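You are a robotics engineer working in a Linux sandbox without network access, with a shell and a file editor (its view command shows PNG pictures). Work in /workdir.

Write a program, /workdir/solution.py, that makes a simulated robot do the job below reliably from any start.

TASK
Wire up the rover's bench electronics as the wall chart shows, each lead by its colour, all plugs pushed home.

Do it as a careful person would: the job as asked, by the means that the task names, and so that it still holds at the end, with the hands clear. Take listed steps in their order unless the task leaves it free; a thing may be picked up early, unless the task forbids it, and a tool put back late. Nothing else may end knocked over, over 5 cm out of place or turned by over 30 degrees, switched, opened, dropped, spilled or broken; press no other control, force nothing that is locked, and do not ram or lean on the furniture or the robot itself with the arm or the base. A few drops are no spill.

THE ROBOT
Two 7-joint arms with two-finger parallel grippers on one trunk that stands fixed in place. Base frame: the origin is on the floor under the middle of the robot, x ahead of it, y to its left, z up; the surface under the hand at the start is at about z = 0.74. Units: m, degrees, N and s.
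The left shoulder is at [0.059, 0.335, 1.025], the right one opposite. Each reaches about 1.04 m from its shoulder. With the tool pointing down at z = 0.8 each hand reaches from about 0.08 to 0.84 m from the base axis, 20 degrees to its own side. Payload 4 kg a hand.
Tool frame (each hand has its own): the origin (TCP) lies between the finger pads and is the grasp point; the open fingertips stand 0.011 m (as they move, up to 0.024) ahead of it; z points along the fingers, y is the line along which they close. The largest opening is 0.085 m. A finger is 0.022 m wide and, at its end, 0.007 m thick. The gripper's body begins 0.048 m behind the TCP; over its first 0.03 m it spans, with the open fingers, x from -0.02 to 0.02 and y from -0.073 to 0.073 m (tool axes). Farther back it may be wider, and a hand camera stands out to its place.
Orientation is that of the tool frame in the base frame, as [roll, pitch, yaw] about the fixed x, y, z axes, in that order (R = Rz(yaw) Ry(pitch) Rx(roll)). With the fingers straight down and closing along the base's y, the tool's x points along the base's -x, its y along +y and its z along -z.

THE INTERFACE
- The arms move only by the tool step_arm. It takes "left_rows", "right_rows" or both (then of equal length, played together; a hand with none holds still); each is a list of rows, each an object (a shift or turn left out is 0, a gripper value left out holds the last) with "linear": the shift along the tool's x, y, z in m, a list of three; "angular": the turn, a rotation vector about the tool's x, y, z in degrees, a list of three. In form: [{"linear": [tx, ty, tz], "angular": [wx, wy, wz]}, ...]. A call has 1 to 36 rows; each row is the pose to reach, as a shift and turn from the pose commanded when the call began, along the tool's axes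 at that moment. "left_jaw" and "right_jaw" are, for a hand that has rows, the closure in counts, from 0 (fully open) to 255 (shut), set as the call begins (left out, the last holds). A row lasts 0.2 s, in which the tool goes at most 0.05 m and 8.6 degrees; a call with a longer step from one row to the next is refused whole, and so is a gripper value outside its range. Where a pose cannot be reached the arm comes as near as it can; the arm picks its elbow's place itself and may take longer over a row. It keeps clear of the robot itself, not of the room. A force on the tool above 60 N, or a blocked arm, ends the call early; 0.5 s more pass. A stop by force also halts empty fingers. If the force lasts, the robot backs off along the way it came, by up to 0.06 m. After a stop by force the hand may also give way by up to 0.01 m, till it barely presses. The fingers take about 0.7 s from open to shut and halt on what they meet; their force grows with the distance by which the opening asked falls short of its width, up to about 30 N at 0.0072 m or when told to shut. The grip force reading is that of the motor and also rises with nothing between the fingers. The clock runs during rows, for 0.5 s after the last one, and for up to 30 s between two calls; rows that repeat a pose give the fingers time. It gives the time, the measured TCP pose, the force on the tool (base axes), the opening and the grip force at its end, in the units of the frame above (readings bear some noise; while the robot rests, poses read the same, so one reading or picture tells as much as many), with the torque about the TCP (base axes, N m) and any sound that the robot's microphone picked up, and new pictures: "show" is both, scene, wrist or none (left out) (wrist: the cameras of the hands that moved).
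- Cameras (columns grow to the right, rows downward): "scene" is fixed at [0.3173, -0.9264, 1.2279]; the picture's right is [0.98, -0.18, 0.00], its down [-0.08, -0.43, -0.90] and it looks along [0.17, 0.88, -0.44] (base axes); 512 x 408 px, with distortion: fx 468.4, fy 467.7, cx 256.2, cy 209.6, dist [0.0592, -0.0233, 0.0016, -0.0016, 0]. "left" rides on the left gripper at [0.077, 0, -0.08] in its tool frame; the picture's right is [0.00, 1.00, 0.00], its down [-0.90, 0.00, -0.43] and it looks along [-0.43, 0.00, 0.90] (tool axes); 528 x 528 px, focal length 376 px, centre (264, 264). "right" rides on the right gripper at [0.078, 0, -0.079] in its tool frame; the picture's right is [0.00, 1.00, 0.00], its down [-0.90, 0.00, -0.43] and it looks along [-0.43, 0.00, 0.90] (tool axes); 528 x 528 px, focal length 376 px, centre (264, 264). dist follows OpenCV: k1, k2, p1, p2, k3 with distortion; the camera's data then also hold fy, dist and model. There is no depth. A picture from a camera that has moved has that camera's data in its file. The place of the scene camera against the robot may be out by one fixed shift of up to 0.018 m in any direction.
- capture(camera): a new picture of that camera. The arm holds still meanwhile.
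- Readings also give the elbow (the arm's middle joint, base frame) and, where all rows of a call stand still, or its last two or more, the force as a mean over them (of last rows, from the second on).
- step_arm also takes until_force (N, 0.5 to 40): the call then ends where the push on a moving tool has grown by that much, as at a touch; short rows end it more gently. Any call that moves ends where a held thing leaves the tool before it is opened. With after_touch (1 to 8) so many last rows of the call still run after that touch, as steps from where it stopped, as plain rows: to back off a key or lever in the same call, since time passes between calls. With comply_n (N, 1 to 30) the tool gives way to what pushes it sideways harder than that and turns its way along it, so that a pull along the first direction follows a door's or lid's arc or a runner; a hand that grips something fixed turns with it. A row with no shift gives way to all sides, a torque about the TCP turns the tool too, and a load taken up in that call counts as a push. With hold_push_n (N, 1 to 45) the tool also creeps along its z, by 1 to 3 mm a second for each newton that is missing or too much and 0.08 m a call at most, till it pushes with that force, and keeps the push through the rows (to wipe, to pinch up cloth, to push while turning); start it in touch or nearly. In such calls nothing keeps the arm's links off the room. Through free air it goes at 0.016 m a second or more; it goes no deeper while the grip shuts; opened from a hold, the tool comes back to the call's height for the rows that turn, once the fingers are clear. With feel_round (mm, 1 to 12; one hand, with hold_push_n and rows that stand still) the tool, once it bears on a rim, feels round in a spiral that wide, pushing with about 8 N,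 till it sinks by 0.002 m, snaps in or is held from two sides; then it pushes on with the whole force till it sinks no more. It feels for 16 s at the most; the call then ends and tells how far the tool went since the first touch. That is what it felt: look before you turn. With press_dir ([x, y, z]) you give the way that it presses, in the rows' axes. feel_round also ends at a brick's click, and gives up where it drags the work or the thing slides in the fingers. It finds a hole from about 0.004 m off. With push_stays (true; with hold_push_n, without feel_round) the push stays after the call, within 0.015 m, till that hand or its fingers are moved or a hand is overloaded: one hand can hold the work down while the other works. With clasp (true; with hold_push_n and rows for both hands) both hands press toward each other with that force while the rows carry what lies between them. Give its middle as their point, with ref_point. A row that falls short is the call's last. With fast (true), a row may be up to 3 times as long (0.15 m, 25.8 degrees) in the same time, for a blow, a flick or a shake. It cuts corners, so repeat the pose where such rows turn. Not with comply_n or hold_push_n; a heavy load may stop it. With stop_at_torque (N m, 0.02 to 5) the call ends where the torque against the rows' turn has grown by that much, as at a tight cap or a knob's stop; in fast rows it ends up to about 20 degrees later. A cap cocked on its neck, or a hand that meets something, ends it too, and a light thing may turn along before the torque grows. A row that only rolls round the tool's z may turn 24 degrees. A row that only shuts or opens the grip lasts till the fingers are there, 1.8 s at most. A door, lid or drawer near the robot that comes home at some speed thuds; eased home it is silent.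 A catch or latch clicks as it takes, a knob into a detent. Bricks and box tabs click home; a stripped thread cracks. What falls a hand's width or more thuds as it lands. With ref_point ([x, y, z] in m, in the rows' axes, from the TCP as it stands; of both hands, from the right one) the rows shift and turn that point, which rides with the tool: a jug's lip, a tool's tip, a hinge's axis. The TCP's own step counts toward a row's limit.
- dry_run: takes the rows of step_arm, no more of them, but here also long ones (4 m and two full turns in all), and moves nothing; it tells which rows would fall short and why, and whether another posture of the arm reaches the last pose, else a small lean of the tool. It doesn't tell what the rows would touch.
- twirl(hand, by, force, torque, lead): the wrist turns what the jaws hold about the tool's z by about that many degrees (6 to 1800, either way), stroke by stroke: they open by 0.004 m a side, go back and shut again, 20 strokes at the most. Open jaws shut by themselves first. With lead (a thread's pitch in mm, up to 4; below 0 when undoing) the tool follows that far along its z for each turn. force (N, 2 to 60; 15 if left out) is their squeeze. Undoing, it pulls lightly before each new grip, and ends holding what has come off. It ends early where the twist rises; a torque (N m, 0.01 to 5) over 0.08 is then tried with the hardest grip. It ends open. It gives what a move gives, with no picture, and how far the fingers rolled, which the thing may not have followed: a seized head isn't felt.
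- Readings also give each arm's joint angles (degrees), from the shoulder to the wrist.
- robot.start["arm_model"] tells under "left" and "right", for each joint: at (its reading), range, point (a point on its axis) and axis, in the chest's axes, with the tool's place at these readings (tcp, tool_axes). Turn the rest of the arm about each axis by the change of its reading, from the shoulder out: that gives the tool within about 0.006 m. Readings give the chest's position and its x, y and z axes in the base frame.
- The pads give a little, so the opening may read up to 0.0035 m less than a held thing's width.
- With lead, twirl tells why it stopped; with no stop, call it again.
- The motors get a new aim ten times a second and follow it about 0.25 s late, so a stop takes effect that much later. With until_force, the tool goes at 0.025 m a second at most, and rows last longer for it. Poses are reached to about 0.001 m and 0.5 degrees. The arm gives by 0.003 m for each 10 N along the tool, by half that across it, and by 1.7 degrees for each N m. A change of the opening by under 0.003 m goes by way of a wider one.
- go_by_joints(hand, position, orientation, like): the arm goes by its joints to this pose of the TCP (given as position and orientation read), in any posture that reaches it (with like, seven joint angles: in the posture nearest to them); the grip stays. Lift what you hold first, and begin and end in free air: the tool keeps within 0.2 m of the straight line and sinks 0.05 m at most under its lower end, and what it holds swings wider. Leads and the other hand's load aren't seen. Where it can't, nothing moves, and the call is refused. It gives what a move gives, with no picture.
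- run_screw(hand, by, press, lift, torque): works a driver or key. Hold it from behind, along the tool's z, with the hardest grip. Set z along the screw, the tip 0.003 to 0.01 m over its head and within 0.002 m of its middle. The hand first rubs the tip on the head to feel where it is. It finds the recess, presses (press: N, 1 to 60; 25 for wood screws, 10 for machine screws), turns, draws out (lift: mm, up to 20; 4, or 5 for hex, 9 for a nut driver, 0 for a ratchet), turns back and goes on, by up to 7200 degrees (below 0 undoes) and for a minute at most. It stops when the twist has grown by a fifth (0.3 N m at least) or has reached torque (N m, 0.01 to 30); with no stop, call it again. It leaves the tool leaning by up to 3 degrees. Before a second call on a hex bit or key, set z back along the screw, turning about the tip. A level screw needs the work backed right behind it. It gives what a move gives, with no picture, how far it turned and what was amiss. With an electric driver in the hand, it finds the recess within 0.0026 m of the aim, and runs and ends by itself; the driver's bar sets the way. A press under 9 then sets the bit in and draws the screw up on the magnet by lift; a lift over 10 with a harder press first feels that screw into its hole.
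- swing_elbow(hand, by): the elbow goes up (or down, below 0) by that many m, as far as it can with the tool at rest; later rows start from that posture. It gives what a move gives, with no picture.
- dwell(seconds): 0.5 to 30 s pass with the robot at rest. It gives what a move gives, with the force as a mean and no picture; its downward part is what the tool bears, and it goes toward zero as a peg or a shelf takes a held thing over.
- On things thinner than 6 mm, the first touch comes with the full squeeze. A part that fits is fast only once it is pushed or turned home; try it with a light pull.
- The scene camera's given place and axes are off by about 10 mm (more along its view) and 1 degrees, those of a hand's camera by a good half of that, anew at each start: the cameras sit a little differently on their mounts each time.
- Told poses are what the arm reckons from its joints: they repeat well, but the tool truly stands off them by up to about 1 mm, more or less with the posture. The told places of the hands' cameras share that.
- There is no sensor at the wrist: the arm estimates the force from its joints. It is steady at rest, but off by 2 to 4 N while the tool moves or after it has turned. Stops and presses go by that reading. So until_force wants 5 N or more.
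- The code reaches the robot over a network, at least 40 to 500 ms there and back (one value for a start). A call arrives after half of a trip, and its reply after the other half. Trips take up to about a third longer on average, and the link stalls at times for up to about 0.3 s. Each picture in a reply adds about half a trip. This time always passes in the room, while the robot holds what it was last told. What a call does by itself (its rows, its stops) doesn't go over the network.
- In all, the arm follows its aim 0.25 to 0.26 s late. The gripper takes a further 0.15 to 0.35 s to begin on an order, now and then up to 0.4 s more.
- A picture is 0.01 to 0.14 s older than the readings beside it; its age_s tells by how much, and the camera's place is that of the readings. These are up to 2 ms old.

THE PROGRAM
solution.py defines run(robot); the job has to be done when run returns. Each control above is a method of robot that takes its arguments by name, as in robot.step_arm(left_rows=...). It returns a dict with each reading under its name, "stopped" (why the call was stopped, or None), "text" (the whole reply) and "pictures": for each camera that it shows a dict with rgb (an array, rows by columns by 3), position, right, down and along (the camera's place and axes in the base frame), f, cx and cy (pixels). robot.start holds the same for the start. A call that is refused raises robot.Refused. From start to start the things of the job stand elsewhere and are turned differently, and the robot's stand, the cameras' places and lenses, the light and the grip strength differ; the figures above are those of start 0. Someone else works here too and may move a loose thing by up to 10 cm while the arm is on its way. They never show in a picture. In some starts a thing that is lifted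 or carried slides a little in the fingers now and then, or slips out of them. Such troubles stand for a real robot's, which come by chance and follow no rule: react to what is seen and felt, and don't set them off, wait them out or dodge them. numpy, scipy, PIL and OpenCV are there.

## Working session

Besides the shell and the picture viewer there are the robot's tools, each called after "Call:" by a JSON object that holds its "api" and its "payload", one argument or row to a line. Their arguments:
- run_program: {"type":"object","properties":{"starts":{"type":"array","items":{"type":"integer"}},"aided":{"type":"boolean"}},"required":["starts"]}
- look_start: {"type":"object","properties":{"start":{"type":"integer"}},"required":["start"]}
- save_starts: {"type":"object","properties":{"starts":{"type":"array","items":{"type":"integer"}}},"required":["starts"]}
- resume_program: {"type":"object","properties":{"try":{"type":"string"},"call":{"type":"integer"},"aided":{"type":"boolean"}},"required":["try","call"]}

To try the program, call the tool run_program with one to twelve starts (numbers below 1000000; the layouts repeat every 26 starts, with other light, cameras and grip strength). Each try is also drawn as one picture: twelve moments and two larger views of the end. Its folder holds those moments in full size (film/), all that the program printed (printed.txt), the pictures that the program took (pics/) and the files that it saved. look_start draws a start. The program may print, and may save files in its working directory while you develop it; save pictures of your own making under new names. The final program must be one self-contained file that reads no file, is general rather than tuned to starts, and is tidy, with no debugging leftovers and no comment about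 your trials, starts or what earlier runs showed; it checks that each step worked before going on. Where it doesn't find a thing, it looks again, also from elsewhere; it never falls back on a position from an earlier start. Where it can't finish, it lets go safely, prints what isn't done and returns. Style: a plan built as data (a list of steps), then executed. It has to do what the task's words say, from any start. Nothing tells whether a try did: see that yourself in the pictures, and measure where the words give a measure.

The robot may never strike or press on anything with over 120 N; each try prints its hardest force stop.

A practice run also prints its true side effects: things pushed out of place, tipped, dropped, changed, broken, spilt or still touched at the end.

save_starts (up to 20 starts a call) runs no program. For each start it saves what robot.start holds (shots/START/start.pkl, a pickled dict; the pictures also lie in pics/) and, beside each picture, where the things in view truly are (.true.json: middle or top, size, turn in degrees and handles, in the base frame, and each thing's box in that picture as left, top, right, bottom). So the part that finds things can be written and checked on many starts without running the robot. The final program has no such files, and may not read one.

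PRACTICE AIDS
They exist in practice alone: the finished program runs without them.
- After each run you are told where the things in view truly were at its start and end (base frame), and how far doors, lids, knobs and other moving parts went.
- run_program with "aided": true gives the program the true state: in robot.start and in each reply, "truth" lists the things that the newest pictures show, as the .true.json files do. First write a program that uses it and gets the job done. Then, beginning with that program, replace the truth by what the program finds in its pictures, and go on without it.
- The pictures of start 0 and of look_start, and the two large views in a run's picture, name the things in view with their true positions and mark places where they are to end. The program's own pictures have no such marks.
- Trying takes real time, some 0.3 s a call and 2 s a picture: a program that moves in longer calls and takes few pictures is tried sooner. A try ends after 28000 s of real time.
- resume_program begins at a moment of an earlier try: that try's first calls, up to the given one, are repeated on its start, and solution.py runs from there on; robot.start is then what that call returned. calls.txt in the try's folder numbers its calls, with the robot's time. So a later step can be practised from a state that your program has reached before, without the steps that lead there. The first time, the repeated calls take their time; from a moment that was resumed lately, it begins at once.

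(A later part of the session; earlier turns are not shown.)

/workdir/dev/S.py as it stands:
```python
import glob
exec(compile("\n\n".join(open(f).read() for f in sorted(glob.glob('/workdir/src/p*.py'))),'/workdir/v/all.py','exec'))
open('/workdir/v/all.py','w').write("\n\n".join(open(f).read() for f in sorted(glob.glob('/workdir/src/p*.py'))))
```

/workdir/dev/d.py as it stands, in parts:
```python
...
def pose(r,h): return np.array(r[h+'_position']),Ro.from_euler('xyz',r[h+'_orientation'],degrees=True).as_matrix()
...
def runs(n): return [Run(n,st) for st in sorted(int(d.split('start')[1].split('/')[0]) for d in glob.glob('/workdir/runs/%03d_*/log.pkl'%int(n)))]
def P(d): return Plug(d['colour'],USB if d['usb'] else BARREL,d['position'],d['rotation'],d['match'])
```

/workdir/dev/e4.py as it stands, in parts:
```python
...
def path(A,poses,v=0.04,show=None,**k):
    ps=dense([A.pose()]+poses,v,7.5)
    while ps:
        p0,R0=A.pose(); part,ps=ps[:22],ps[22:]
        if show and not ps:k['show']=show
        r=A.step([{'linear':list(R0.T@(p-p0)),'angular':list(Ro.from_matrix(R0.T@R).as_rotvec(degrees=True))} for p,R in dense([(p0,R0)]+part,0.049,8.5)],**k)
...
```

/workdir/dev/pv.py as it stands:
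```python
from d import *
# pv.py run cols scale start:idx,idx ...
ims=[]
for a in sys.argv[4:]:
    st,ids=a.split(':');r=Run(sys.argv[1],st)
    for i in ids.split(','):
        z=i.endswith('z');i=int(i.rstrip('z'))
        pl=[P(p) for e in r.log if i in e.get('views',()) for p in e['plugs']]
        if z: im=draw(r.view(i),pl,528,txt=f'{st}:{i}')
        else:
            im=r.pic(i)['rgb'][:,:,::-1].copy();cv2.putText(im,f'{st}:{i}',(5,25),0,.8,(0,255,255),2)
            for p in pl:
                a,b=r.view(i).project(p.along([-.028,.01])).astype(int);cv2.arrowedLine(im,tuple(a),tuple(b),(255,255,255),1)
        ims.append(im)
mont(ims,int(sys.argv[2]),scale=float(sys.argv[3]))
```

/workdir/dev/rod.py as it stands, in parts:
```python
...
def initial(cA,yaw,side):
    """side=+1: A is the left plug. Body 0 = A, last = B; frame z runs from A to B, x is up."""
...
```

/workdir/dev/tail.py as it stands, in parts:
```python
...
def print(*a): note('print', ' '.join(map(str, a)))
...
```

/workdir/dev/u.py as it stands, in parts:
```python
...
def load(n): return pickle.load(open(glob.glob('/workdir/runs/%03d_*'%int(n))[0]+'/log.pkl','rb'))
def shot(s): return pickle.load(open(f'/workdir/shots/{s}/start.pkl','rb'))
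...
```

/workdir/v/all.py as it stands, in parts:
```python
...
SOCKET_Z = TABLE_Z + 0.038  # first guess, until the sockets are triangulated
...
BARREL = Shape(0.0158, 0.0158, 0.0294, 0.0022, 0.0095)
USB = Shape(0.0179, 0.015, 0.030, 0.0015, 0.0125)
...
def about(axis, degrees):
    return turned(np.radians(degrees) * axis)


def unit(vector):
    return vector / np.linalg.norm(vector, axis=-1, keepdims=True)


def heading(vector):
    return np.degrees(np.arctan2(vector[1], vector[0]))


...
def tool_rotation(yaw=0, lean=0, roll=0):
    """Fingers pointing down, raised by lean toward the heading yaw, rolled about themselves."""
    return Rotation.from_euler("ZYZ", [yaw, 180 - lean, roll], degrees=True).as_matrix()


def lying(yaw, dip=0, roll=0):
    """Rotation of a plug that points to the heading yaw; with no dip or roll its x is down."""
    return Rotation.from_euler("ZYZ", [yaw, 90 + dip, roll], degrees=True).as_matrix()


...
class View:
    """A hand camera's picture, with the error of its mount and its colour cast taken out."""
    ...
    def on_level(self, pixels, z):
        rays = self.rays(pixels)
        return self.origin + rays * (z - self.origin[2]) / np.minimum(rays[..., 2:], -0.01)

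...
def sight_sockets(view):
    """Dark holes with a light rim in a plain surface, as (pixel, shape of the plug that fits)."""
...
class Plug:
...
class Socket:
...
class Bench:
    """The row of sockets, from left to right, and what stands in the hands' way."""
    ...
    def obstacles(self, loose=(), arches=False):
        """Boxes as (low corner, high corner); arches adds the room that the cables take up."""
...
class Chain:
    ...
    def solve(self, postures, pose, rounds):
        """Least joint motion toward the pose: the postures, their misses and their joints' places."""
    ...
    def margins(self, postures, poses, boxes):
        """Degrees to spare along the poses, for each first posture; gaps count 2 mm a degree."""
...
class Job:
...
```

```bash
cd /workdir && cat > dev/t15.py <<'E'
from d import *
for n in (11,12):
  for r in runs(n):
    ev=r.log;spin={}
    for i,e in enumerate(ev):
        if e['kind']!='move':continue
        t=e['text'];h,c=t.split()[:2]
        if c not in('blue','green'):continue
        if 'Socket' in t: spin.setdefault(c,0); 
        rest=[]
        for x in ev[i+1:]:
            rest.append(x)
            if x['kind']=='found':break
        calls=[x for x in rest if x['kind']=='call' and 'until_force' in x['args']]
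        if 'Socket' in t:
            if any('hold_push_n' in x.get('args',{}) for x in rest):
                spin[c]=int(t.split('spin ')[1].split()[0]); print(n,r.st,'INS',t[:120],'=>',rest[-1]['text'][:70] if c in rest[-1]['text'] else '')
            continue
        if len(calls)<2:continue
        R0,R1=pose(calls[0]['reply'],h)[1],pose(calls[1]['reply'],h)[1]
        p=P([x for x in rest if x['kind']=='hover'][-1]['plugs'][0]);Q=R1@R0.T@lying(p.yaw,p.dip)
        print('    ',c,'spin',spin.get(c),'yaw %.0f -> %.0f'%(p.yaw,heading(Q[:,2])),'roll %.0f'%heading(Q[2]*[-1,1,0]),'=>',rest[-1]['text'][:70],rest[-1].get('views'))
E
./py dev/t15.py; ./py dev/pv.py 12 3 0.8 4:86,90,94 2:68,72 6:80
```

```text
11 1 INS right blue [ 0.477 -0.2    0.746] yaw 3 dip 4 roll 0 m 0.95 -> Socket [ 0.685 -0.346  0.785] slant 20 yaw 0 spin -1 open => blue [ 0.536 -0.239  0.752] yaw 124 dip -38 roll 88 m 0.89
     blue spin -1 yaw 123 -> 150 roll 50 => blue [ 0.508 -0.252  0.751] yaw 154 dip 4 roll -36 m 0.97 [46, 47]
11 1 INS right blue [ 0.512 -0.249  0.748] yaw 147 dip -4 roll -1 m 0.91 -> Socket [ 0.685 -0.21   0.776] slant 20 yaw 0 spin -1  => 
12 0 INS right blue [ 0.493 -0.34   0.747] yaw 31 dip -0 roll 0 m 0.98 -> Socket [ 0.635 -0.395  0.786] slant 20 yaw 0 spin -1 op => blue [ 0.478 -0.274  0.748] yaw 117 dip -0 roll 0 m 0.90
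12 0 INS right blue [ 0.478 -0.274  0.748] yaw 117 dip -0 roll 0 m 0.90 -> Socket [ 0.635 -0.259  0.777] slant 20 yaw 0 spin -1 o => 
12 2 INS right blue [ 0.525 -0.159  0.747] yaw 3 dip -0 roll 0 m 0.97 -> Socket [ 0.683 -0.11   0.777] slant 20 yaw 0 spin -1 ope => blue [ 0.535 -0.092  0.752] yaw 135 dip 1 roll 87 m 0.91
     blue spin -1 yaw 135 -> 150 roll 54 => blue [ 0.502 -0.023  0.751] yaw 135 dip -1 roll -90 m 0.96 [62, 63]
     blue spin -1 yaw 135 -> 150 roll -55 => blue [0.522 0.002 0.749] yaw 136 dip 1 roll 89 m 0.99 [66, 67]
     blue spin -1 yaw 135 -> 150 roll 55 => blue [ 0.5   -0.025  0.75 ] yaw 135 dip -0 roll 89 m 0.96 [70, 71]
     blue spin -1 yaw 135 -> 150 roll 55 => green [ 0.526 -0.258  0.747] yaw -10 dip -0 roll 0 m 0.96; green [ 0.5 [74, 75]
12 4 INS right green [ 0.602 -0.48   0.747] yaw 25 dip -0 roll 0 m 0.98 -> Socket [ 0.685 -0.414  0.785] slant 20 yaw 0 spin -1 o => green [ 0.578 -0.408  0.751] yaw 150 dip -1 roll 88 m 0.93
     green spin -1 yaw 150 -> 150 roll 55 => green [ 0.506 -0.337  0.75 ] yaw 138 dip 0 roll -90 m 0.97 [90, 91]
     green spin -1 yaw 138 -> -180 roll 55 => green [ 0.481 -0.43   0.751] yaw 163 dip -3 roll 89 m 0.96 [94, 95]
     green spin -1 yaw 163 -> -180 roll 55 => green [ 0.479 -0.429  0.75 ] yaw 163 dip -1 roll 87 m 0.97 [98, 99]
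     green spin -1 yaw 163 -> -150 roll 55 => orange [0.457 0.136 0.748] yaw -9 dip 0 roll -0 m 0.97; orange [0.469  [102, 103]
12 5 INS right blue [ 0.481 -0.244  0.747] yaw -19 dip -0 roll -0 m 0.97 -> Socket [ 0.634 -0.396  0.786] slant 20 yaw 0 spin 1 o => blue [ 0.461 -0.333  0.752] yaw -170 dip 6 roll 89 m 0.98
     blue spin 1 yaw -170 -> -180 roll 55 => blue [ 0.437 -0.403  0.75 ] yaw -152 dip -3 roll -89 m 0.97 [92, 93]
     blue spin 1 yaw -152 -> -152 roll 55 => blue [ 0.469 -0.505  0.75 ] yaw -136 dip 5 roll 9 m 0.94 [96, 97]
12 5 INS right green [ 0.401 -0.466  0.747] yaw 9 dip 0 roll -0 m 0.98 -> Socket [ 0.634 -0.464  0.786] slant 20 yaw 0 spin -1 op => green [ 0.483 -0.452  0.749] yaw 148 dip -0 roll -90 m 0.87
     green spin -1 yaw 148 -> 150 roll 55 => green [ 0.457 -0.385  0.75 ] yaw 138 dip 0 roll -90 m 0.97 [113, 114]
     green spin -1 yaw 138 -> 150 roll 55 => green [ 0.456 -0.377  0.749] yaw 137 dip 1 roll -88 m 0.97 [117, 118]
     green spin -1 yaw 137 -> 180 roll 55 => green [ 0.432 -0.475  0.751] yaw 165 dip 6 roll 87 m 0.98 [121, 122]
     green spin -1 yaw 165 -> -179 roll -55 => orange [0.527 0.12  0.748] yaw 29 dip -0 roll 0 m 0.96; orange [0.488  [125, 126]
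12 6 INS right blue [ 0.576 -0.387  0.748] yaw 10 dip -0 roll 0 m 0.96 -> Socket [ 0.684 -0.309  0.775] slant 20 yaw 0 spin -1 op => blue [ 0.571 -0.311  0.751] yaw 125 dip 8 roll 86 m 0.95
     blue spin -1 yaw 125 -> -180 roll -54 => blue [ 0.492 -0.301  0.75 ] yaw 151 dip -2 roll -89 m 0.96 [58, 59]
     blue spin -1 yaw 151 -> 150 roll -55 => blue [ 0.523 -0.205  0.749] yaw 131 dip 2 roll -9 m 0.97 [62, 63]
     blue spin -1 yaw 132 -> 150 roll -55 => green [ 0.517 -0.463  0.747] yaw 10 dip 0 roll -0 m 0.98; green [ 0.53 [69, 70]
12 6 INS right green [ 0.531 -0.541  0.747] yaw 10 dip -0 roll 0 m 0.95 -> Socket [ 0.683 -0.361  0.777] slant 20 yaw 0 spin -1 o => green [ 0.533 -0.424  0.75 ] yaw 168 dip 4 roll 11 m 0.97
12 6 INS right green [ 0.533 -0.424  0.75 ] yaw 168 dip 4 roll 11 m 0.97 -> Socket [ 0.683 -0.513  0.786] slant 20 yaw 0 spin -1  => 
12 9 INS right blue [ 0.478 -0.117  0.747] yaw -2 dip -0 roll -0 m 0.97 -> Socket [ 0.684 -0.16   0.777] slant 20 yaw 0 spin 1 op => blue [ 0.512 -0.171  0.748] yaw -147 dip 0 roll 0 m 0.85
     blue spin 1 yaw -148 -> -148 roll -55 => blue [ 0.501 -0.231  0.749] yaw -134 dip -2 roll 89 m 0.96 [88, 89]
     blue spin 1 yaw -134 -> -150 roll -55 => green [ 0.528 -0.287  0.749] yaw -27 dip -2 roll -4 m 0.96; green [ 0. [92, 93]
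12 9 INS right green [ 0.528 -0.287  0.749] yaw -27 dip -2 roll -4 m 0.96 -> Socket [ 0.684 -0.212  0.777] slant 20 yaw 0 spin 1  => green [ 0.517 -0.297  0.748] yaw -121 dip -0 roll 0 m 0.84
12 9 INS right green [ 0.517 -0.297  0.748] yaw -121 dip -0 roll 0 m 0.84 -> Socket [ 0.684 -0.364  0.786] slant 20 yaw 0 spin 1  => 
12 10 INS right blue [ 0.566 -0.202  0.748] yaw 5 dip 0 roll 0 m 0.94 -> Socket [ 0.683 -0.295  0.785] slant 20 yaw 0 spin -1 open => blue [ 0.565 -0.21   0.749] yaw 120 dip -1 roll -89 m 0.93
     blue spin -1 yaw 121 -> -180 roll -55 => blue [ 0.477 -0.286  0.765] yaw 167 dip -2 roll 89 m 0.96 [90, 91]
     blue spin -1 yaw 167 -> -150 roll 55 => blue [ 0.519 -0.431  0.749] yaw -169 dip 2 roll 6 m 0.91 [94, 95]
     blue spin -1 yaw -169 -> -150 roll 55 => green [ 0.494 -0.347  0.747] yaw 20 dip -0 roll 0 m 0.98; green [ 0.48 [101, 102]
12 10 INS right green [ 0.494 -0.347  0.747] yaw 20 dip -0 roll 0 m 0.98 -> Socket [ 0.683 -0.363  0.785] slant 20 yaw 0 spin -1 o => green [ 0.537 -0.333  0.749] yaw 146 dip 0 roll -90 m 0.90
     green spin -1 yaw 146 -> 150 roll -55 => green [ 0.516 -0.253  0.749] yaw 140 dip 1 roll -89 m 0.92 [111, 112]
     green spin -1 yaw 140 -> 180 roll 55 => green [ 0.479 -0.379  0.75 ] yaw 164 dip 0 roll -89 m 0.97 [115, 116]
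     green spin -1 yaw 164 -> -180 roll 55 => green [ 0.479 -0.381  0.75 ] yaw 165 dip 3 roll -88 m 0.97 [119, 120]
     green spin -1 yaw 165 -> -180 roll -55 => orange [0.433 0.187 0.748] yaw -25 dip 0 roll 0 m 0.96; orange [0.467  [123, 124]
12 13 INS right blue [ 0.511 -0.307  0.748] yaw 11 dip -0 roll -0 m 0.96 -> Socket [ 0.684 -0.259  0.777] slant 20 yaw 0 spin -1 o => blue [ 0.516 -0.242  0.748] yaw 142 dip -0 roll -0 m 0.88
     blue spin -1 yaw 142 -> -180 roll 55 => blue [ 0.483 -0.276  0.751] yaw 162 dip -2 roll -90 m 0.97 [77, 78]
     blue spin -1 yaw 162 -> -150 roll -55 => blue [ 0.506 -0.344  0.75 ] yaw -178 dip -3 roll 90 m 0.97 [81, 82]
     blue spin -1 yaw -178 -> -177 roll -55 => green [ 0.517 -0.463  0.748] yaw -6 dip 0 roll -0 m 0.85; green [ 0.52 [85, 86]
12 13 INS right green [ 0.527 -0.387  0.747] yaw -6 dip 0 roll 0 m 0.84 -> Socket [ 0.684 -0.463  0.787] slant 20 yaw 0 spin 1 ope => green [ 0.53  -0.458  0.755] yaw -138 dip -1 roll -86 m 0.90
     green spin 1 yaw -138 -> -150 roll 55 => green [ 0.52  -0.569  0.749] yaw -131 dip 1 roll 10 m 0.95 [95, 96]
     green spin 1 yaw -132 -> -150 roll 55 => green [ 0.521 -0.573  0.749] yaw -138 dip 1 roll 90 m 0.97 [102, 103]
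     green spin 1 yaw -138 -> -149 roll 55 => orange [0.55  0.14  0.748] yaw -14 dip 0 roll -0 m 0.97; orange [0.568 [106, 107]
```

View /workdir/v/a.jpg

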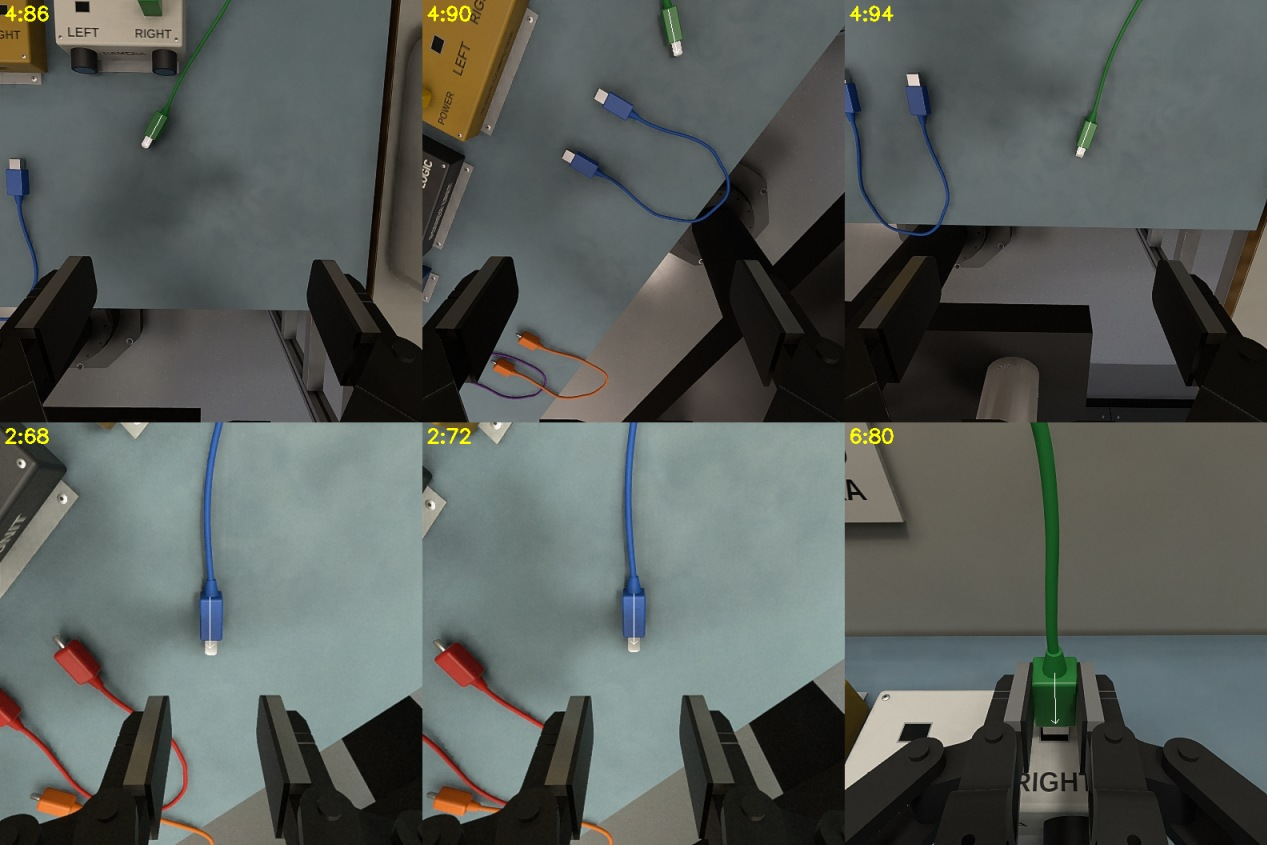

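```bash
cd /workdir && cat dev/t8.py dev/u.py dev/S.py; ./py dev/pv.py 12 4 0.55 5:96z,97z 6:62z,63z 13:95z,96z 10:94z,95z
```

```text
from d import *
import time,types
class Rb:
    Refused=Exception
for st in range(26):
    s=shot(st);Rb.start=s;job=Job(Rb)
    tr={}
    for f in glob.glob(f'shots/{st}/pics/*.true.json'):
        T=json.load(open(f));T=T if isinstance(T,list) else T['things']
        for q in T:tr[q['name'],tuple(q.get('centre',()))]=q
    P=np.array([View(p).on_level(uv,SOCKET_Z) for h,p in s['pictures'].items() if h!='scene' for uv,_ in sight_sockets(View(p))])
    U=[View(p).on_level(uv,SOCKET_Z)[1] for h,p in s['pictures'].items() if h!='scene' for uv,sh in sight_sockets(View(p)) if sh is USB]
    ys=np.array([ 0.4151,0.323,0.2671,0.1701,0.0771,0.0252,-0.0268,-0.1079,-0.1599,-0.212,-0.2962,-0.3643]);zs=[.781,.777,.777,.786,.777,.777,.777,.777,.777,.777,.785,.785]
    o=min(np.arange(-.2,.12,.002),key=lambda o:np.minimum(abs(P[:,1,None]-ys-o).min(1),.015).sum());xs=np.median(P[:,0])
    W=('purple', 'purple', 'orange', 'red', 'red', 'orange', 'yellow', 'yellow', 'blue', 'green', 'blue', 'green')
    B=Bench([Socket(np.array([xs,y+o,z]),USB if i>7 else BARREL,W[i]) for i,(y,z) in enumerate(zip(ys,zs))])
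    pl=[]
    for (n,c),q in tr.items():
        if n.endswith(' plug'):
            col=n.split()[0];R=lying(q['yaw']-90);pl.append(Plug(col,USB if col in('blue','green') else BARREL,np.array(c)+R[:,2]*.0153,R))
    out=[];t=time.time()
    for col in COLOURS:
        ps=[p for p in pl if p.colour==col]
        if not ps:continue
        try:
            m,a=choose_move(job.arms,ps,[p for p in pl if p.colour!=col],B)
            out.append('%s:%s%s%s,%d,%d,%+d%s'%(col[0],m.arm.hand[0],'LR'[int(m.plug.middle[1]<np.mean([p.middle[1] for p in ps]))],'LR'[B.of(col,False).index(m.goal)],m.slant,m.yaw,m.spin,'n'*(m.opening<.03)) if isinstance(m.goal,Socket) else col+' RELAY')
        except Setback as e: out.append(col+' FAIL')
    print(st,round(xs,3),round(B.y,2),'%.0fs'%(time.time()-t),*out)
import pickle,cv2,numpy as np,sys,glob,json
sys.path.insert(0,'/workdir/dev'); sys.path.insert(0,'/workdir')
from show import mont
from scipy.spatial.transform import Rotation as Ro
np.set_printoptions(precision=4,suppress=True,linewidth=200)
def load(n): return pickle.load(open(glob.glob('/workdir/runs/%03d_*'%int(n))[0]+'/log.pkl','rb'))
def shot(s): return pickle.load(open(f'/workdir/shots/{s}/start.pkl','rb'))
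def ray(p,u,v):
    d=p['along']+p['right']*(u-p['cx'])/p['f']+p['down']*(v-p['cy'])/p['f'];return d/np.linalg.norm(d)
def atz(p,u,v,z):
    d=ray(p,u,v);return p['position']+d*(z-p['position'][2])/d[2]
def proj(p,X):
    d=np.array(X)-p['position'];z=d@p['along'];return np.stack([p['cx']+p['f']*(d@p['right'])/z,p['cy']+p['f']*(d@p['down'])/z],-1)
def tri(obs):
    A=np.zeros((3,3));b=np.zeros(3)
    for p,u,v in obs:
        d=ray(p,u,v);M=np.eye(3)-np.outer(d,d);A+=M;b+=M@p['position']
    return np.linalg.solve(A,b)
def crop(p,u,v,r,size=400):
    im=p['rgb'][:,:,::-1] if isinstance(p,dict) else p
    s=size/(2*r);M=np.array([[s,0,size/2-s*u],[0,s,size/2-s*v]]);return cv2.warpAffine(np.ascontiguousarray(im),M,(size,size),flags=cv2.INTER_CUBIC)
def ortho(p,z,x0,x1,y0,y1,res):
    xs=np.arange(x1,x0,-res);ys=np.arange(y1,y0,-res)
    Y,X=np.meshgrid(ys,xs);uv=proj(p,np.stack([X,Y,X*0+z],-1)).astype(np.float32)
    return cv2.remap(np.ascontiguousarray(p['rgb'][:,:,::-1]),uv[...,0],uv[...,1],cv2.INTER_CUBIC)
import glob
exec(compile("\n\n".join(open(f).read() for f in sorted(glob.glob('/workdir/src/p*.py'))),'/workdir/v/all.py','exec'))
open('/workdir/v/all.py','w').write("\n\n".join(open(f).read() for f in sorted(glob.glob('/workdir/src/p*.py'))))
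```

View /workdir/v/a.jpg

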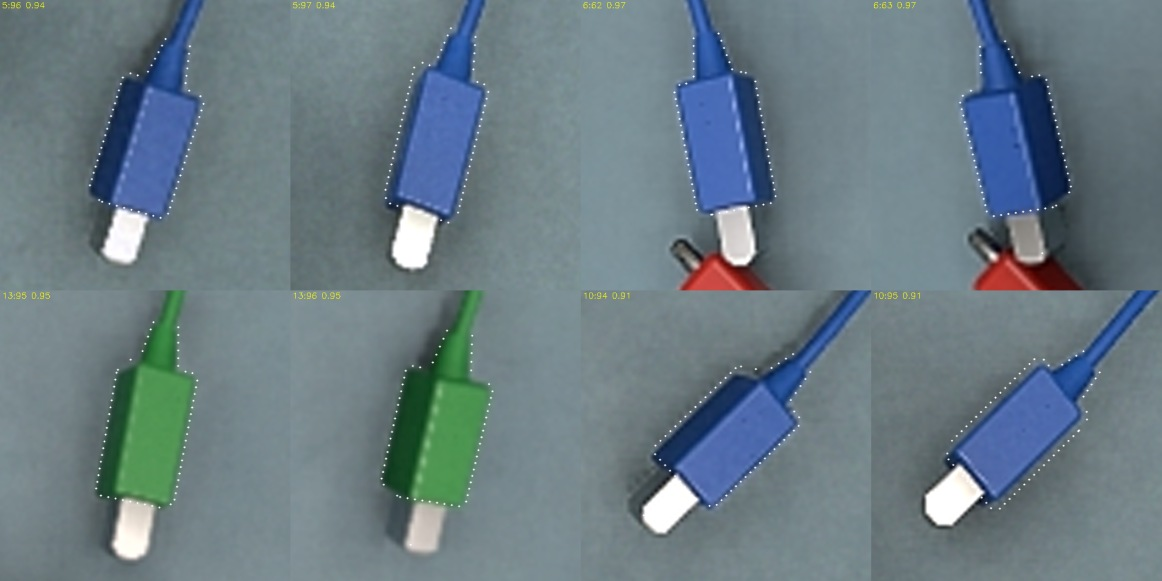

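```bash
cd /workdir && cat > dev/lay.py <<'E'
from d import *
import os
YS=np.array([ 0.4151,0.323,0.2671,0.1701,0.0771,0.0252,-0.0268,-0.1079,-0.1599,-0.212,-0.2962,-0.3643]);ZS=[.781,.777,.777,.786,.777,.777,.777,.777,.777,.777,.785,.785]
W=('purple', 'purple', 'orange', 'red', 'red', 'orange', 'yellow', 'yellow', 'blue', 'green', 'blue', 'green')
if not os.path.exists('/workdir/dev/lay.pkl'):
    L={}
    for st in range(26):
        s=shot(st);tr={}
        for f in glob.glob(f'shots/{st}/pics/*.true.json'):
            T=json.load(open(f));T=T if isinstance(T,list) else T['things']
            for q in T:tr[q['name'],tuple(q.get('centre',()))]=q
        Pp=np.array([View(p).on_level(uv,SOCKET_Z) for h,p in s['pictures'].items() if h!='scene' for uv,_ in sight_sockets(View(p))])
        o=min(np.arange(-.2,.12,.05),key=lambda o:np.minimum(abs(Pp[:,1,None]-YS-o).min(1),.015).sum());xs=.634+.05*round((np.median(Pp[:,0])-.634)/.05)
        L[st]=(xs,o,[(n.split()[0],c,q['yaw']-90) for (n,c),q in tr.items() if n.endswith(' plug')])
    pickle.dump(L,open('/workdir/dev/lay.pkl','wb'))
LAY=pickle.load(open('/workdir/dev/lay.pkl','rb'))
def bench_at(xs,o): return Bench([Socket(np.array([xs,y+o,z]),USB if i>7 else BARREL,W[i]) for i,(y,z) in enumerate(zip(YS,ZS))])
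def plugs_at(st): return [Plug(col,USB if col in('blue','green') else BARREL,np.array(c)+lying(y)[:,2]*.0153,lying(y)) for col,c,y in LAY[st][2]]
def job_at(st):
    class Rb: Refused=Exception;start=shot(st)
    return Job(Rb)
E
cat > dev/t16.py <<'E'
from lay import *
C={}
for st,(xs,o,_) in LAY.items(): C.setdefault((round(xs,3),round(o,2)),[]).append(st)
job=job_at(0);rng=np.random.default_rng(0)
print([np.round(shot(s)['chest position'],3).tolist() for s in range(0,26,5)],[round(heading(shot(s)['chest axes'][0]),1) for s in range(0,26,5)])
print(np.degrees(job.left.chain.low),np.degrees(job.left.chain.high),job.left.chain.points[1])
for (xs,o),sts in sorted(C.items()):
    B=bench_at(xs,o);print(xs,o,sts)
    for i in range(8,12):
        out=[]
        for yaw in (-90,90):
          for arm in job.arms:
            best=None
            for lean in range(80,25,-5):
                R=tool_rotation(yaw,lean,180);seat=(B.sockets[i].position+.016*Z-.017*R[:,2],R)
                seeds=rng.uniform(arm.chain.low,arm.chain.high,(60,7))*.6
                q,miss,_=arm.chain.solve(seeds,seat,25);q=q[miss<.001]
                if len(q) and arm.chain.margins(q,[seat],B.obstacles()).max()>7: best=lean;break
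            if best: out.append('%s from %s: %s'%(arm.hand[0],'LR'[yaw>0],best))
        print('    ',['gB','gG','wB','wG'][i-8],out)
E
./py dev/t16.py
```

```text
[[0.0, 0.0, 1.025], [-0.0, 0.0, 1.025], [0.0, -0.0, 1.025], [0.0, -0.0, 1.025], [-0.0, -0.0, 1.025], [-0.0, -0.0, 1.025]] [np.float64(0.0), np.float64(0.0), np.float64(0.0), np.float64(0.0), np.float64(0.0), np.float64(0.0)]
[-175. -126. -175.    2. -175. -117. -175.] [175. 126. 175. 145. 175. 117. 175.] [0.0585 0.3353 1.0249]
0.634 -0.1 [0, 5, 15]
     gB ['l from L: 75', 'r from L: 75', 'r from R: 80']
     gG ['l from L: 75', 'r from L: 75', 'r from R: 80']
     wB ['l from L: 80', 'r from L: 80', 'r from R: 80']
     wG ['r from L: 80', 'r from R: 65']
0.634 -0.0 [11, 16, 23, 25]
     gB ['l from L: 75', 'r from L: 55', 'r from R: 80']
     gG ['l from L: 75', 'r from L: 70', 'r from R: 80']
     wB ['l from L: 80', 'r from L: 80', 'r from R: 80']
     wG ['l from L: 80', 'r from L: 80', 'r from R: 80']
0.684 -0.15 [6, 14, 18, 24]
     gB ['l from L: 75', 'r from L: 75', 'r from R: 80']
     gG ['r from L: 75', 'r from R: 75']
     wB ['r from L: 80', 'r from R: 55']
     wG ['r from L: 80', 'r from R: 35']
0.684 -0.1 [3, 13, 17, 21]
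     gB ['l from L: 75', 'r from L: 65', 'r from R: 80']
     gG ['l from L: 75', 'r from L: 75', 'r from R: 80']
     wB ['r from L: 80', 'r from R: 65']
     wG ['r from L: 80', 'r from R: 50']
0.684 -0.05 [1, 4]
     gB ['l from L: 75', 'r from L: 50', 'r from R: 80']
     gG ['l from L: 75', 'r from L: 65', 'r from R: 80']
     wB ['l from L: 75', 'r from L: 80', 'r from R: 80']
     wG ['r from L: 80', 'r from R: 60']
0.684 -0.0 [9, 10, 12]
     gB ['l from L: 75', 'r from L: 40', 'r from R: 80']
     gG ['l from L: 75', 'r from L: 55', 'r from R: 80']
     wB ['l from L: 80', 'r from L: 75', 'r from R: 80']
     wG ['r from L: 80', 'r from R: 75']
0.684 0.05 [2]
     gB ['l from L: 75', 'r from L: 30', 'r from R: 80']
     gG ['l from L: 75', 'r from L: 40', 'r from R: 80']
     wB ['l from L: 80', 'r from L: 60', 'r from R: 80']
     wG ['l from L: 80', 'r from L: 80', 'r from R: 80']
0.734 -0.1 [7, 8, 19]
     gB ['r from L: 40', 'r from R: 75']
     gG ['r from L: 55', 'r from R: 65']
     wB ['r from L: 75', 'r from R: 40']
     wG ['r from L: 80']
0.734 -0.05 [20]
     gB ['l from L: 75', 'r from L: 30', 'r from R: 80']
     gG ['r from L: 40', 'r from R: 75']
     wB ['r from L: 65', 'r from R: 55']
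     wG ['r from L: 80', 'r from R: 35']
0.734 -0.0 [22]
     gB ['l from L: 75', 'r from R: 80']
     gG ['l from L: 75', 'r from L: 30', 'r from R: 80']
     wB ['r from L: 50', 'r from R: 65']
     wG ['r from L: 65', 'r from R: 50']
```

```bash
cd /workdir && cat > dev/stat_rod.py <<'E'
from d import *
from scipy.optimize import minimize
import rod
N=14;l=.35/N
_,q=rod.initial([0,0,0],0,-1);Rq=Ro.from_quat(q[:,[1,2,3,0]]);K0=(Rq[:-1].inv()*Rq[1:]).as_rotvec()
def chain(k,R0):
    # k (B,N+1,3)
    Rs=Ro.from_rotvec(k.reshape(-1,3)).as_matrix().reshape(len(k),N+1,3,3);R=np.tile(R0,(len(k),1,1));p=np.tile([0,0,.04+.04],(len(k),1));Ps=[]
    for i in range(N+1):
        R=R@Rs[:,i];L=l if i<N else .05
        Ps.append(p+R[:,:,2]*L/2);p=p+R[:,:,2]*L
    return np.stack(Ps,1),R
# A: z up, rest U bends toward -y
R0=np.eye(3)
if chain(K0[None],R0)[0][0,-1,1]>0: R0=about(Z,180)
def energy(k,par,xy,roll):
    EI,gj,rest,mB=par
    Ps,R=chain(k,R0);d=k-rest*K0
    E=.5*EI/l*(d**2*[1,1,gj]).sum((1,2))+9.81*(.025*l*Ps[:,:N,2].sum(1)+mB*Ps[:,N,2])
    E+=30*(np.minimum(Ps[:,:N,2]-.002,0)**2).sum(1)+30*((Ps[:,N,:2]-xy)**2).sum(1)
    for s in(-.015,.02):E+=100*np.minimum(Ps[:,N,2]+s*R[:,2,2]-.008,0)**2
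    r=np.arctan2(R[:,2,1],R[:,2,0])
    if roll is not None:E+=.02*(1-np.cos(r-np.radians(roll)))
    return E*1e3,np.degrees(r),R,Ps
def solve(k,par,xy,roll=None):
    I=np.vstack([np.zeros(45),1e-6*np.eye(45)])
    def f(x):
        e=energy((x+I).reshape(-1,N+1,3),par,xy,roll)[0];return e[0],(e[1:]-e[0])/1e-6
    k=minimize(f,k.ravel(),jac=True,method='BFGS',options=dict(gtol=2e-3,maxiter=200)).x.reshape(N+1,3)
    _,r,R,Ps=energy(k[None],par,xy,roll);return k,r[0],heading(R[0,:,2]),-np.degrees(np.arcsin(R[0,2,2])),Ps[0]
if __name__=='__main__':
  for par in [(2.5e-4,.7,1,.005),(2.5e-4,.7,.6,.005),(1e-4,.7,1,.005),(2.5e-4,2,1,.005),(6e-4,.7,1,.01)]:
    print(par)
    for d in(.15,.2,.27):
        k=K0*.6;out=[]
        for b in(255,230,205,184,154,135,120,105):
            xy=d*about(Z,b)[:2,0];k,r,h,dip,Ps=solve(k,par,xy);out.append('%d: h%.0f r%.0f d%.0f'%(b,h%360,r,dip))
        print('  ',d,*out[2:],sep=' | ',flush=True)
E
time ./py dev/stat_rod.py
```

```text
(0.00025, 0.7, 1, 0.005)
   | 0.15 | 205: h260 r123 d-0 | 184: h244 r129 d-0 | 154: h221 r137 d-0 | 135: h207 r143 d-0 | 120: h196 r149 d-0 | 105: h184 r154 d-0
   | 0.2 | 205: h247 r123 d-0 | 184: h229 r127 d-0 | 154: h205 r135 d-0 | 135: h190 r141 d-0 | 120: h178 r147 d-0 | 105: h166 r153 d-0
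   | 0.27 | 205: h188 r58 d0 | 184: h167 r57 d0 | 154: h136 r55 d0 | 135: h116 r54 d0 | 120: h101 r53 d0 | 105: h85 r52 d0
(0.00025, 0.7, 0.6, 0.005)
   | 0.15 | 205: h158 r62 d-0 | 184: h140 r63 d-0 | 154: h113 r65 d-1 | 135: h96 r65 d-0 | 120: h83 r66 d-0 | 105: h69 r66 d-0
   | 0.2 | 205: h257 r127 d-0 | 184: h239 r128 d-0 | 154: h214 r129 d-0 | 135: h199 r130 d-0 | 120: h187 r132 d-0 | 105: h175 r133 d-0
   | 0.27 | 205: h179 r27 d-0 | 184: h158 r23 d-0 | 154: h127 r18 d-0 | 135: h107 r15 d-0 | 120: h91 r12 d-0 | 105: h76 r10 d-0
(0.0001, 0.7, 1, 0.005)
   | 0.15 | 205: h265 r159 d-0 | 184: h249 r160 d-0 | 154: h230 r165 d-0 | 135: h208 r163 d-0 | 120: h194 r168 d-0 | 105: h183 r169 d-0
   | 0.2 | 205: h251 r152 d-0 | 184: h215 r121 d-0 | 154: h208 r161 d-0 | 135: h192 r163 d-0 | 120: h181 r166 d-0 | 105: h166 r166 d-0
   | 0.27 | 205: h186 r63 d-0 | 184: h168 r72 d0 | 154: h142 r126 d0 | 135: h119 r73 d0 | 120: h103 r70 d0 | 105: h88 r69 d-0
(0.00025, 2, 1, 0.005)
   | 0.15 | 205: h168 r67 d-0 | 184: h151 r68 d-0 | 154: h127 r70 d0 | 135: h112 r70 d0 | 120: h101 r71 d0 | 105: h93 r75 d0
   | 0.2 | 205: h257 r130 d-0 | 184: h241 r135 d-0 | 154: h217 r144 d0 | 135: h200 r148 d0 | 120: h186 r153 d0 | 105: h171 r155 d0
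   | 0.27 | 205: h185 r4 d0 | 184: h162 r-5 d0 | 154: h129 r-18 d0 | 135: h106 r-26 d0 | 120: h88 r-33 d0 | 105: h147 r135 d5
(0.0006, 0.7, 1, 0.01)
   | 0.15 | 205: h158 r48 d25 | 184: h139 r54 d23 | 154: h110 r62 d21 | 135: h92 r66 d19 | 120: h78 r70 d18 | 105: h64 r73 d17
   | 0.2 | 205: h171 r30 d25 | 184: h150 r36 d24 | 154: h119 r43 d22 | 135: h100 r47 d20 | 120: h85 r50 d19 | 105: h69 r52 d19
   | 0.27 | 205: h192 r-30 d26 | 184: h170 r-25 d26 | 154: h138 r-18 d25 | 135: h118 r-15 d25 | 120: h101 r-13 d25 | 105: h85 r-12 d25
real	0m6.220s
user	0m6.379s
sys	0m0.040s
```

```bash
cd /workdir && cat > dev/t17.py <<'E'
from stat_rod import *
p0=(2.5e-4,2,1,.005)
k0=K0*.6
for b in(255,230,205,184,154): k0=solve(k0,p0,.15*about(Z,b)[:2,0])[0]
for par in [(2.5e-4,.7,1,.005),(2.5e-4,1,1,.005),(2.5e-4,1,.6,.005),(1.5e-4,1,1,.005),(1.5e-4,2,1,.005),p0,(3.5e-4,1,1,.01),(3.5e-4,.4,1,.01)]:
    k=k0;out=[]
    for d in(.11,.15,.2,.24,.27,.3,.32,.34):
        xy=d*about(Z,154)[:2,0];k,r,h,dip,Ps=solve(k,par,xy);out.append('%.2f: h%.0f r%.0f F%.0f'%(d,h%360-154,r,60e3*(xy-Ps[-1,:2])@unit(xy)))
    print(par,*out,sep=' | ',flush=True)
E
./py dev/t17.py
```

```text
(0.00025, 0.7, 1, 0.005) | 0.11: h-37 r88 F11 | 0.15: h-35 r87 F16 | 0.20: h-29 r81 F25 | 0.24: h-23 r70 F34 | 0.27: h-18 r55 F44 | 0.30: h-12 r25 F56 | 0.32: h15 r145 F20 | 0.34: h3 r110 F85
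(0.00025, 1, 1, 0.005) | 0.11: h-34 r84 F14 | 0.15: h-33 r81 F22 | 0.20: h-28 r71 F32 | 0.24: h-24 r54 F42 | 0.27: h-19 r32 F48 | 0.30: h-15 r-13 F48 | 0.32: h17 r115 F54 | 0.34: h3 r115 F84
(0.00025, 1, 0.6, 0.005) | 0.11: h-38 r70 F9 | 0.15: h-38 r61 F15 | 0.20: h-36 r44 F21 | 0.24: h-32 r23 F24 | 0.27: h-29 r-2 F25 | 0.30: h-24 r-50 F17 | 0.32: h15 r129 F10 | 0.34: h5 r122 F48
(0.00015, 1, 1, 0.005) | 0.11: h-31 r82 F8 | 0.15: h-30 r82 F13 | 0.20: h-26 r74 F20 | 0.24: h-22 r64 F26 | 0.27: h-17 r55 F33 | 0.30: h-12 r37 F43 | 0.32: h-10 r3 F42 | 0.34: h7 r101 F40
(0.00015, 2, 1, 0.005) | 0.11: h-27 r76 F11 | 0.15: h-25 r70 F22 | 0.20: h-23 r54 F33 | 0.24: h-20 r38 F40 | 0.27: h-18 r20 F43 | 0.30: h-20 r-27 F31 | 0.32: h15 r119 F32 | 0.34: h3 r116 F56
(0.00025, 2, 1, 0.005) | 0.11: h-29 r78 F22 | 0.15: h-27 r70 F38 | 0.20: h-26 r50 F53 | 0.24: h-25 r20 F55 | 0.27: h-25 r-18 F45 | 0.30: h29 r103 F51 | 0.32: h11 r120 F28 | 0.34: h3 r120 F83
(0.00035, 1, 1, 0.01) | 0.11: h-38 r80 F21 | 0.15: h-36 r74 F31 | 0.20: h-31 r60 F43 | 0.24: h-26 r38 F53 | 0.27: h-21 r9 F59 | 0.30: h28 r118 F57 | 0.32: h10 r121 F48 | 0.34: h4 r125 F104
(0.00035, 0.4, 1, 0.01) | 0.11: h-45 r91 F9 | 0.15: h-40 r90 F13 | 0.20: h-32 r86 F21 | 0.24: h-23 r79 F33 | 0.27: h-17 r69 F47 | 0.30: h-10 r48 F72 | 0.32: h-5 r19 F97 | 0.34: h5 r168 F104
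```

```bash
cd /workdir && cat > dev/t18.py <<'E'
from d import *
for r in runs(12):
    seen=set()
    for i,e in enumerate(r.log):
        if e['kind']=='print' and 'refused' in e['text']:
            p=[x for x in r.log[:i] if x['kind']=='call' and 'clock' in x['reply']][-1];q=p['reply']
            k=e['text'].split(':')[0][14:]
            if k in seen: continue
            seen.add(k)
            print(r.st,'%.0f'%e['clock'],r.log[i-1]['kind'],r.log[i-1]['text'][:12],p['args'].get('hand'),'L',np.round(q['left_joint angles']).astype(int),np.round(q['left_position'],2),'R',np.round(q['right_joint angles']).astype(int),np.round(q['right_position'],2))
d=[]
for r in runs(12):
    for e in r.ev('call'):
        if e['text']=='go_by_joints': d.append(np.array(e['reply'][e['args']['hand']+'_joint angles'])-e['args']['like'])
d=abs(np.array(d)).max(1);print(len(d),np.percentile(d,[50,90,95,99,100]))
E
./py dev/t18.py
```

```text
0 143 call go_by_joints right L [-26 -22   0 112  64  65 -87] [0.21 0.68 1.29] R [  6 -22  -4 117 -20  11  62] [ 0.5  -0.22  1.3 ]
2 300 call go_by_joints right L [-26 -22  -1 112  62  66 -85] [0.21 0.68 1.29] R [  21   -4    5   90   29   39 -107] [ 0.61 -0.28  1.31]
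2 525 call go_by_joints right L [-26 -22   0 112  16  79 -13] [0.22 0.5  1.12] R [ 10  -2  23 111 -84 -81 -18] [ 0.33 -0.7   1.35]
2 874 call go_by_joints left L [   2    5  -41  105 -100  -84   81] [0.52 0.33 1.26] R [-26 -22  -1 112 -85 -80 -17] [ 0.12 -0.69  1.45]
4 723 call go_by_joints left L [-26   4 -52 111 -60 -80  98] [0.55 0.41 1.42] R [-24 -22   0 112  32  54  17] [ 0.31 -0.59  1.2 ]
5 136 call go_by_joints left L [-29 -11 -44 114  -2  14  82] [0.54 0.17 1.2 ] R [ -25  -22    0  112 -105  -71   99] [ 0.18 -0.69  1.34]
5 350 call go_by_joints left L [  7   9 -42  87 -72 -54 -36] [0.63 0.11 1.46] R [ -25  -22    0  112 -105  -71   99] [ 0.18 -0.69  1.34]
5 482 call go_by_joints right L [-26 -22   0 112  63  86 -98] [0.1  0.65 1.27] R [-32   6 -58 118  75  43 -45] [ 0.55 -0.31  1.1 ]
5 665 call go_by_joints right L [-26 -22   0 112  63  86 -98] [0.1  0.65 1.27] R [  0 -40   0 112 140 -89 -60] [ 0.17 -0.13  1.22]
6 764 call go_by_joints left L [-13   7 -50 114 -99 -86  89] [0.49 0.41 1.21] R [-25 -22   0 112  62  82 -83] [ 0.13 -0.66  1.27]
9 173 move left purple  None L [ -2   6   2 112  -2  43 125] [0.48 0.35 1.  ] R [ -25  -22    0  112 -105  -79   97] [ 0.13 -0.69  1.34]
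10 924 call go_by_joints left L [   6    6  -39  101 -100  -86   82] [0.52 0.31 1.28] R [-25 -22   0 112 -15  76  24] [ 0.31 -0.36  1.13]
13 149 call go_by_joints left L [ 34 -10  40 112  86 -59  17] [0.49 0.14 1.37] R [-26 -22   0 112  76  74 -80] [ 0.15 -0.69  1.34]
13 829 call step_arm None L [-37  15 -61 119  43  33 -53] [0.5  0.26 0.98] R [-25 -22   0 112  68  84  -4] [ 0.11 -0.67  1.3 ]
13 838 print check the so None L [-37  15 -60 119  43  33 -53] [0.5  0.26 0.98] R [-25 -22   0 112  68  84  -4] [ 0.11 -0.67  1.3 ]
466 [ 1.5712  4.5295  5.5071  6.9072 22.5422]
```

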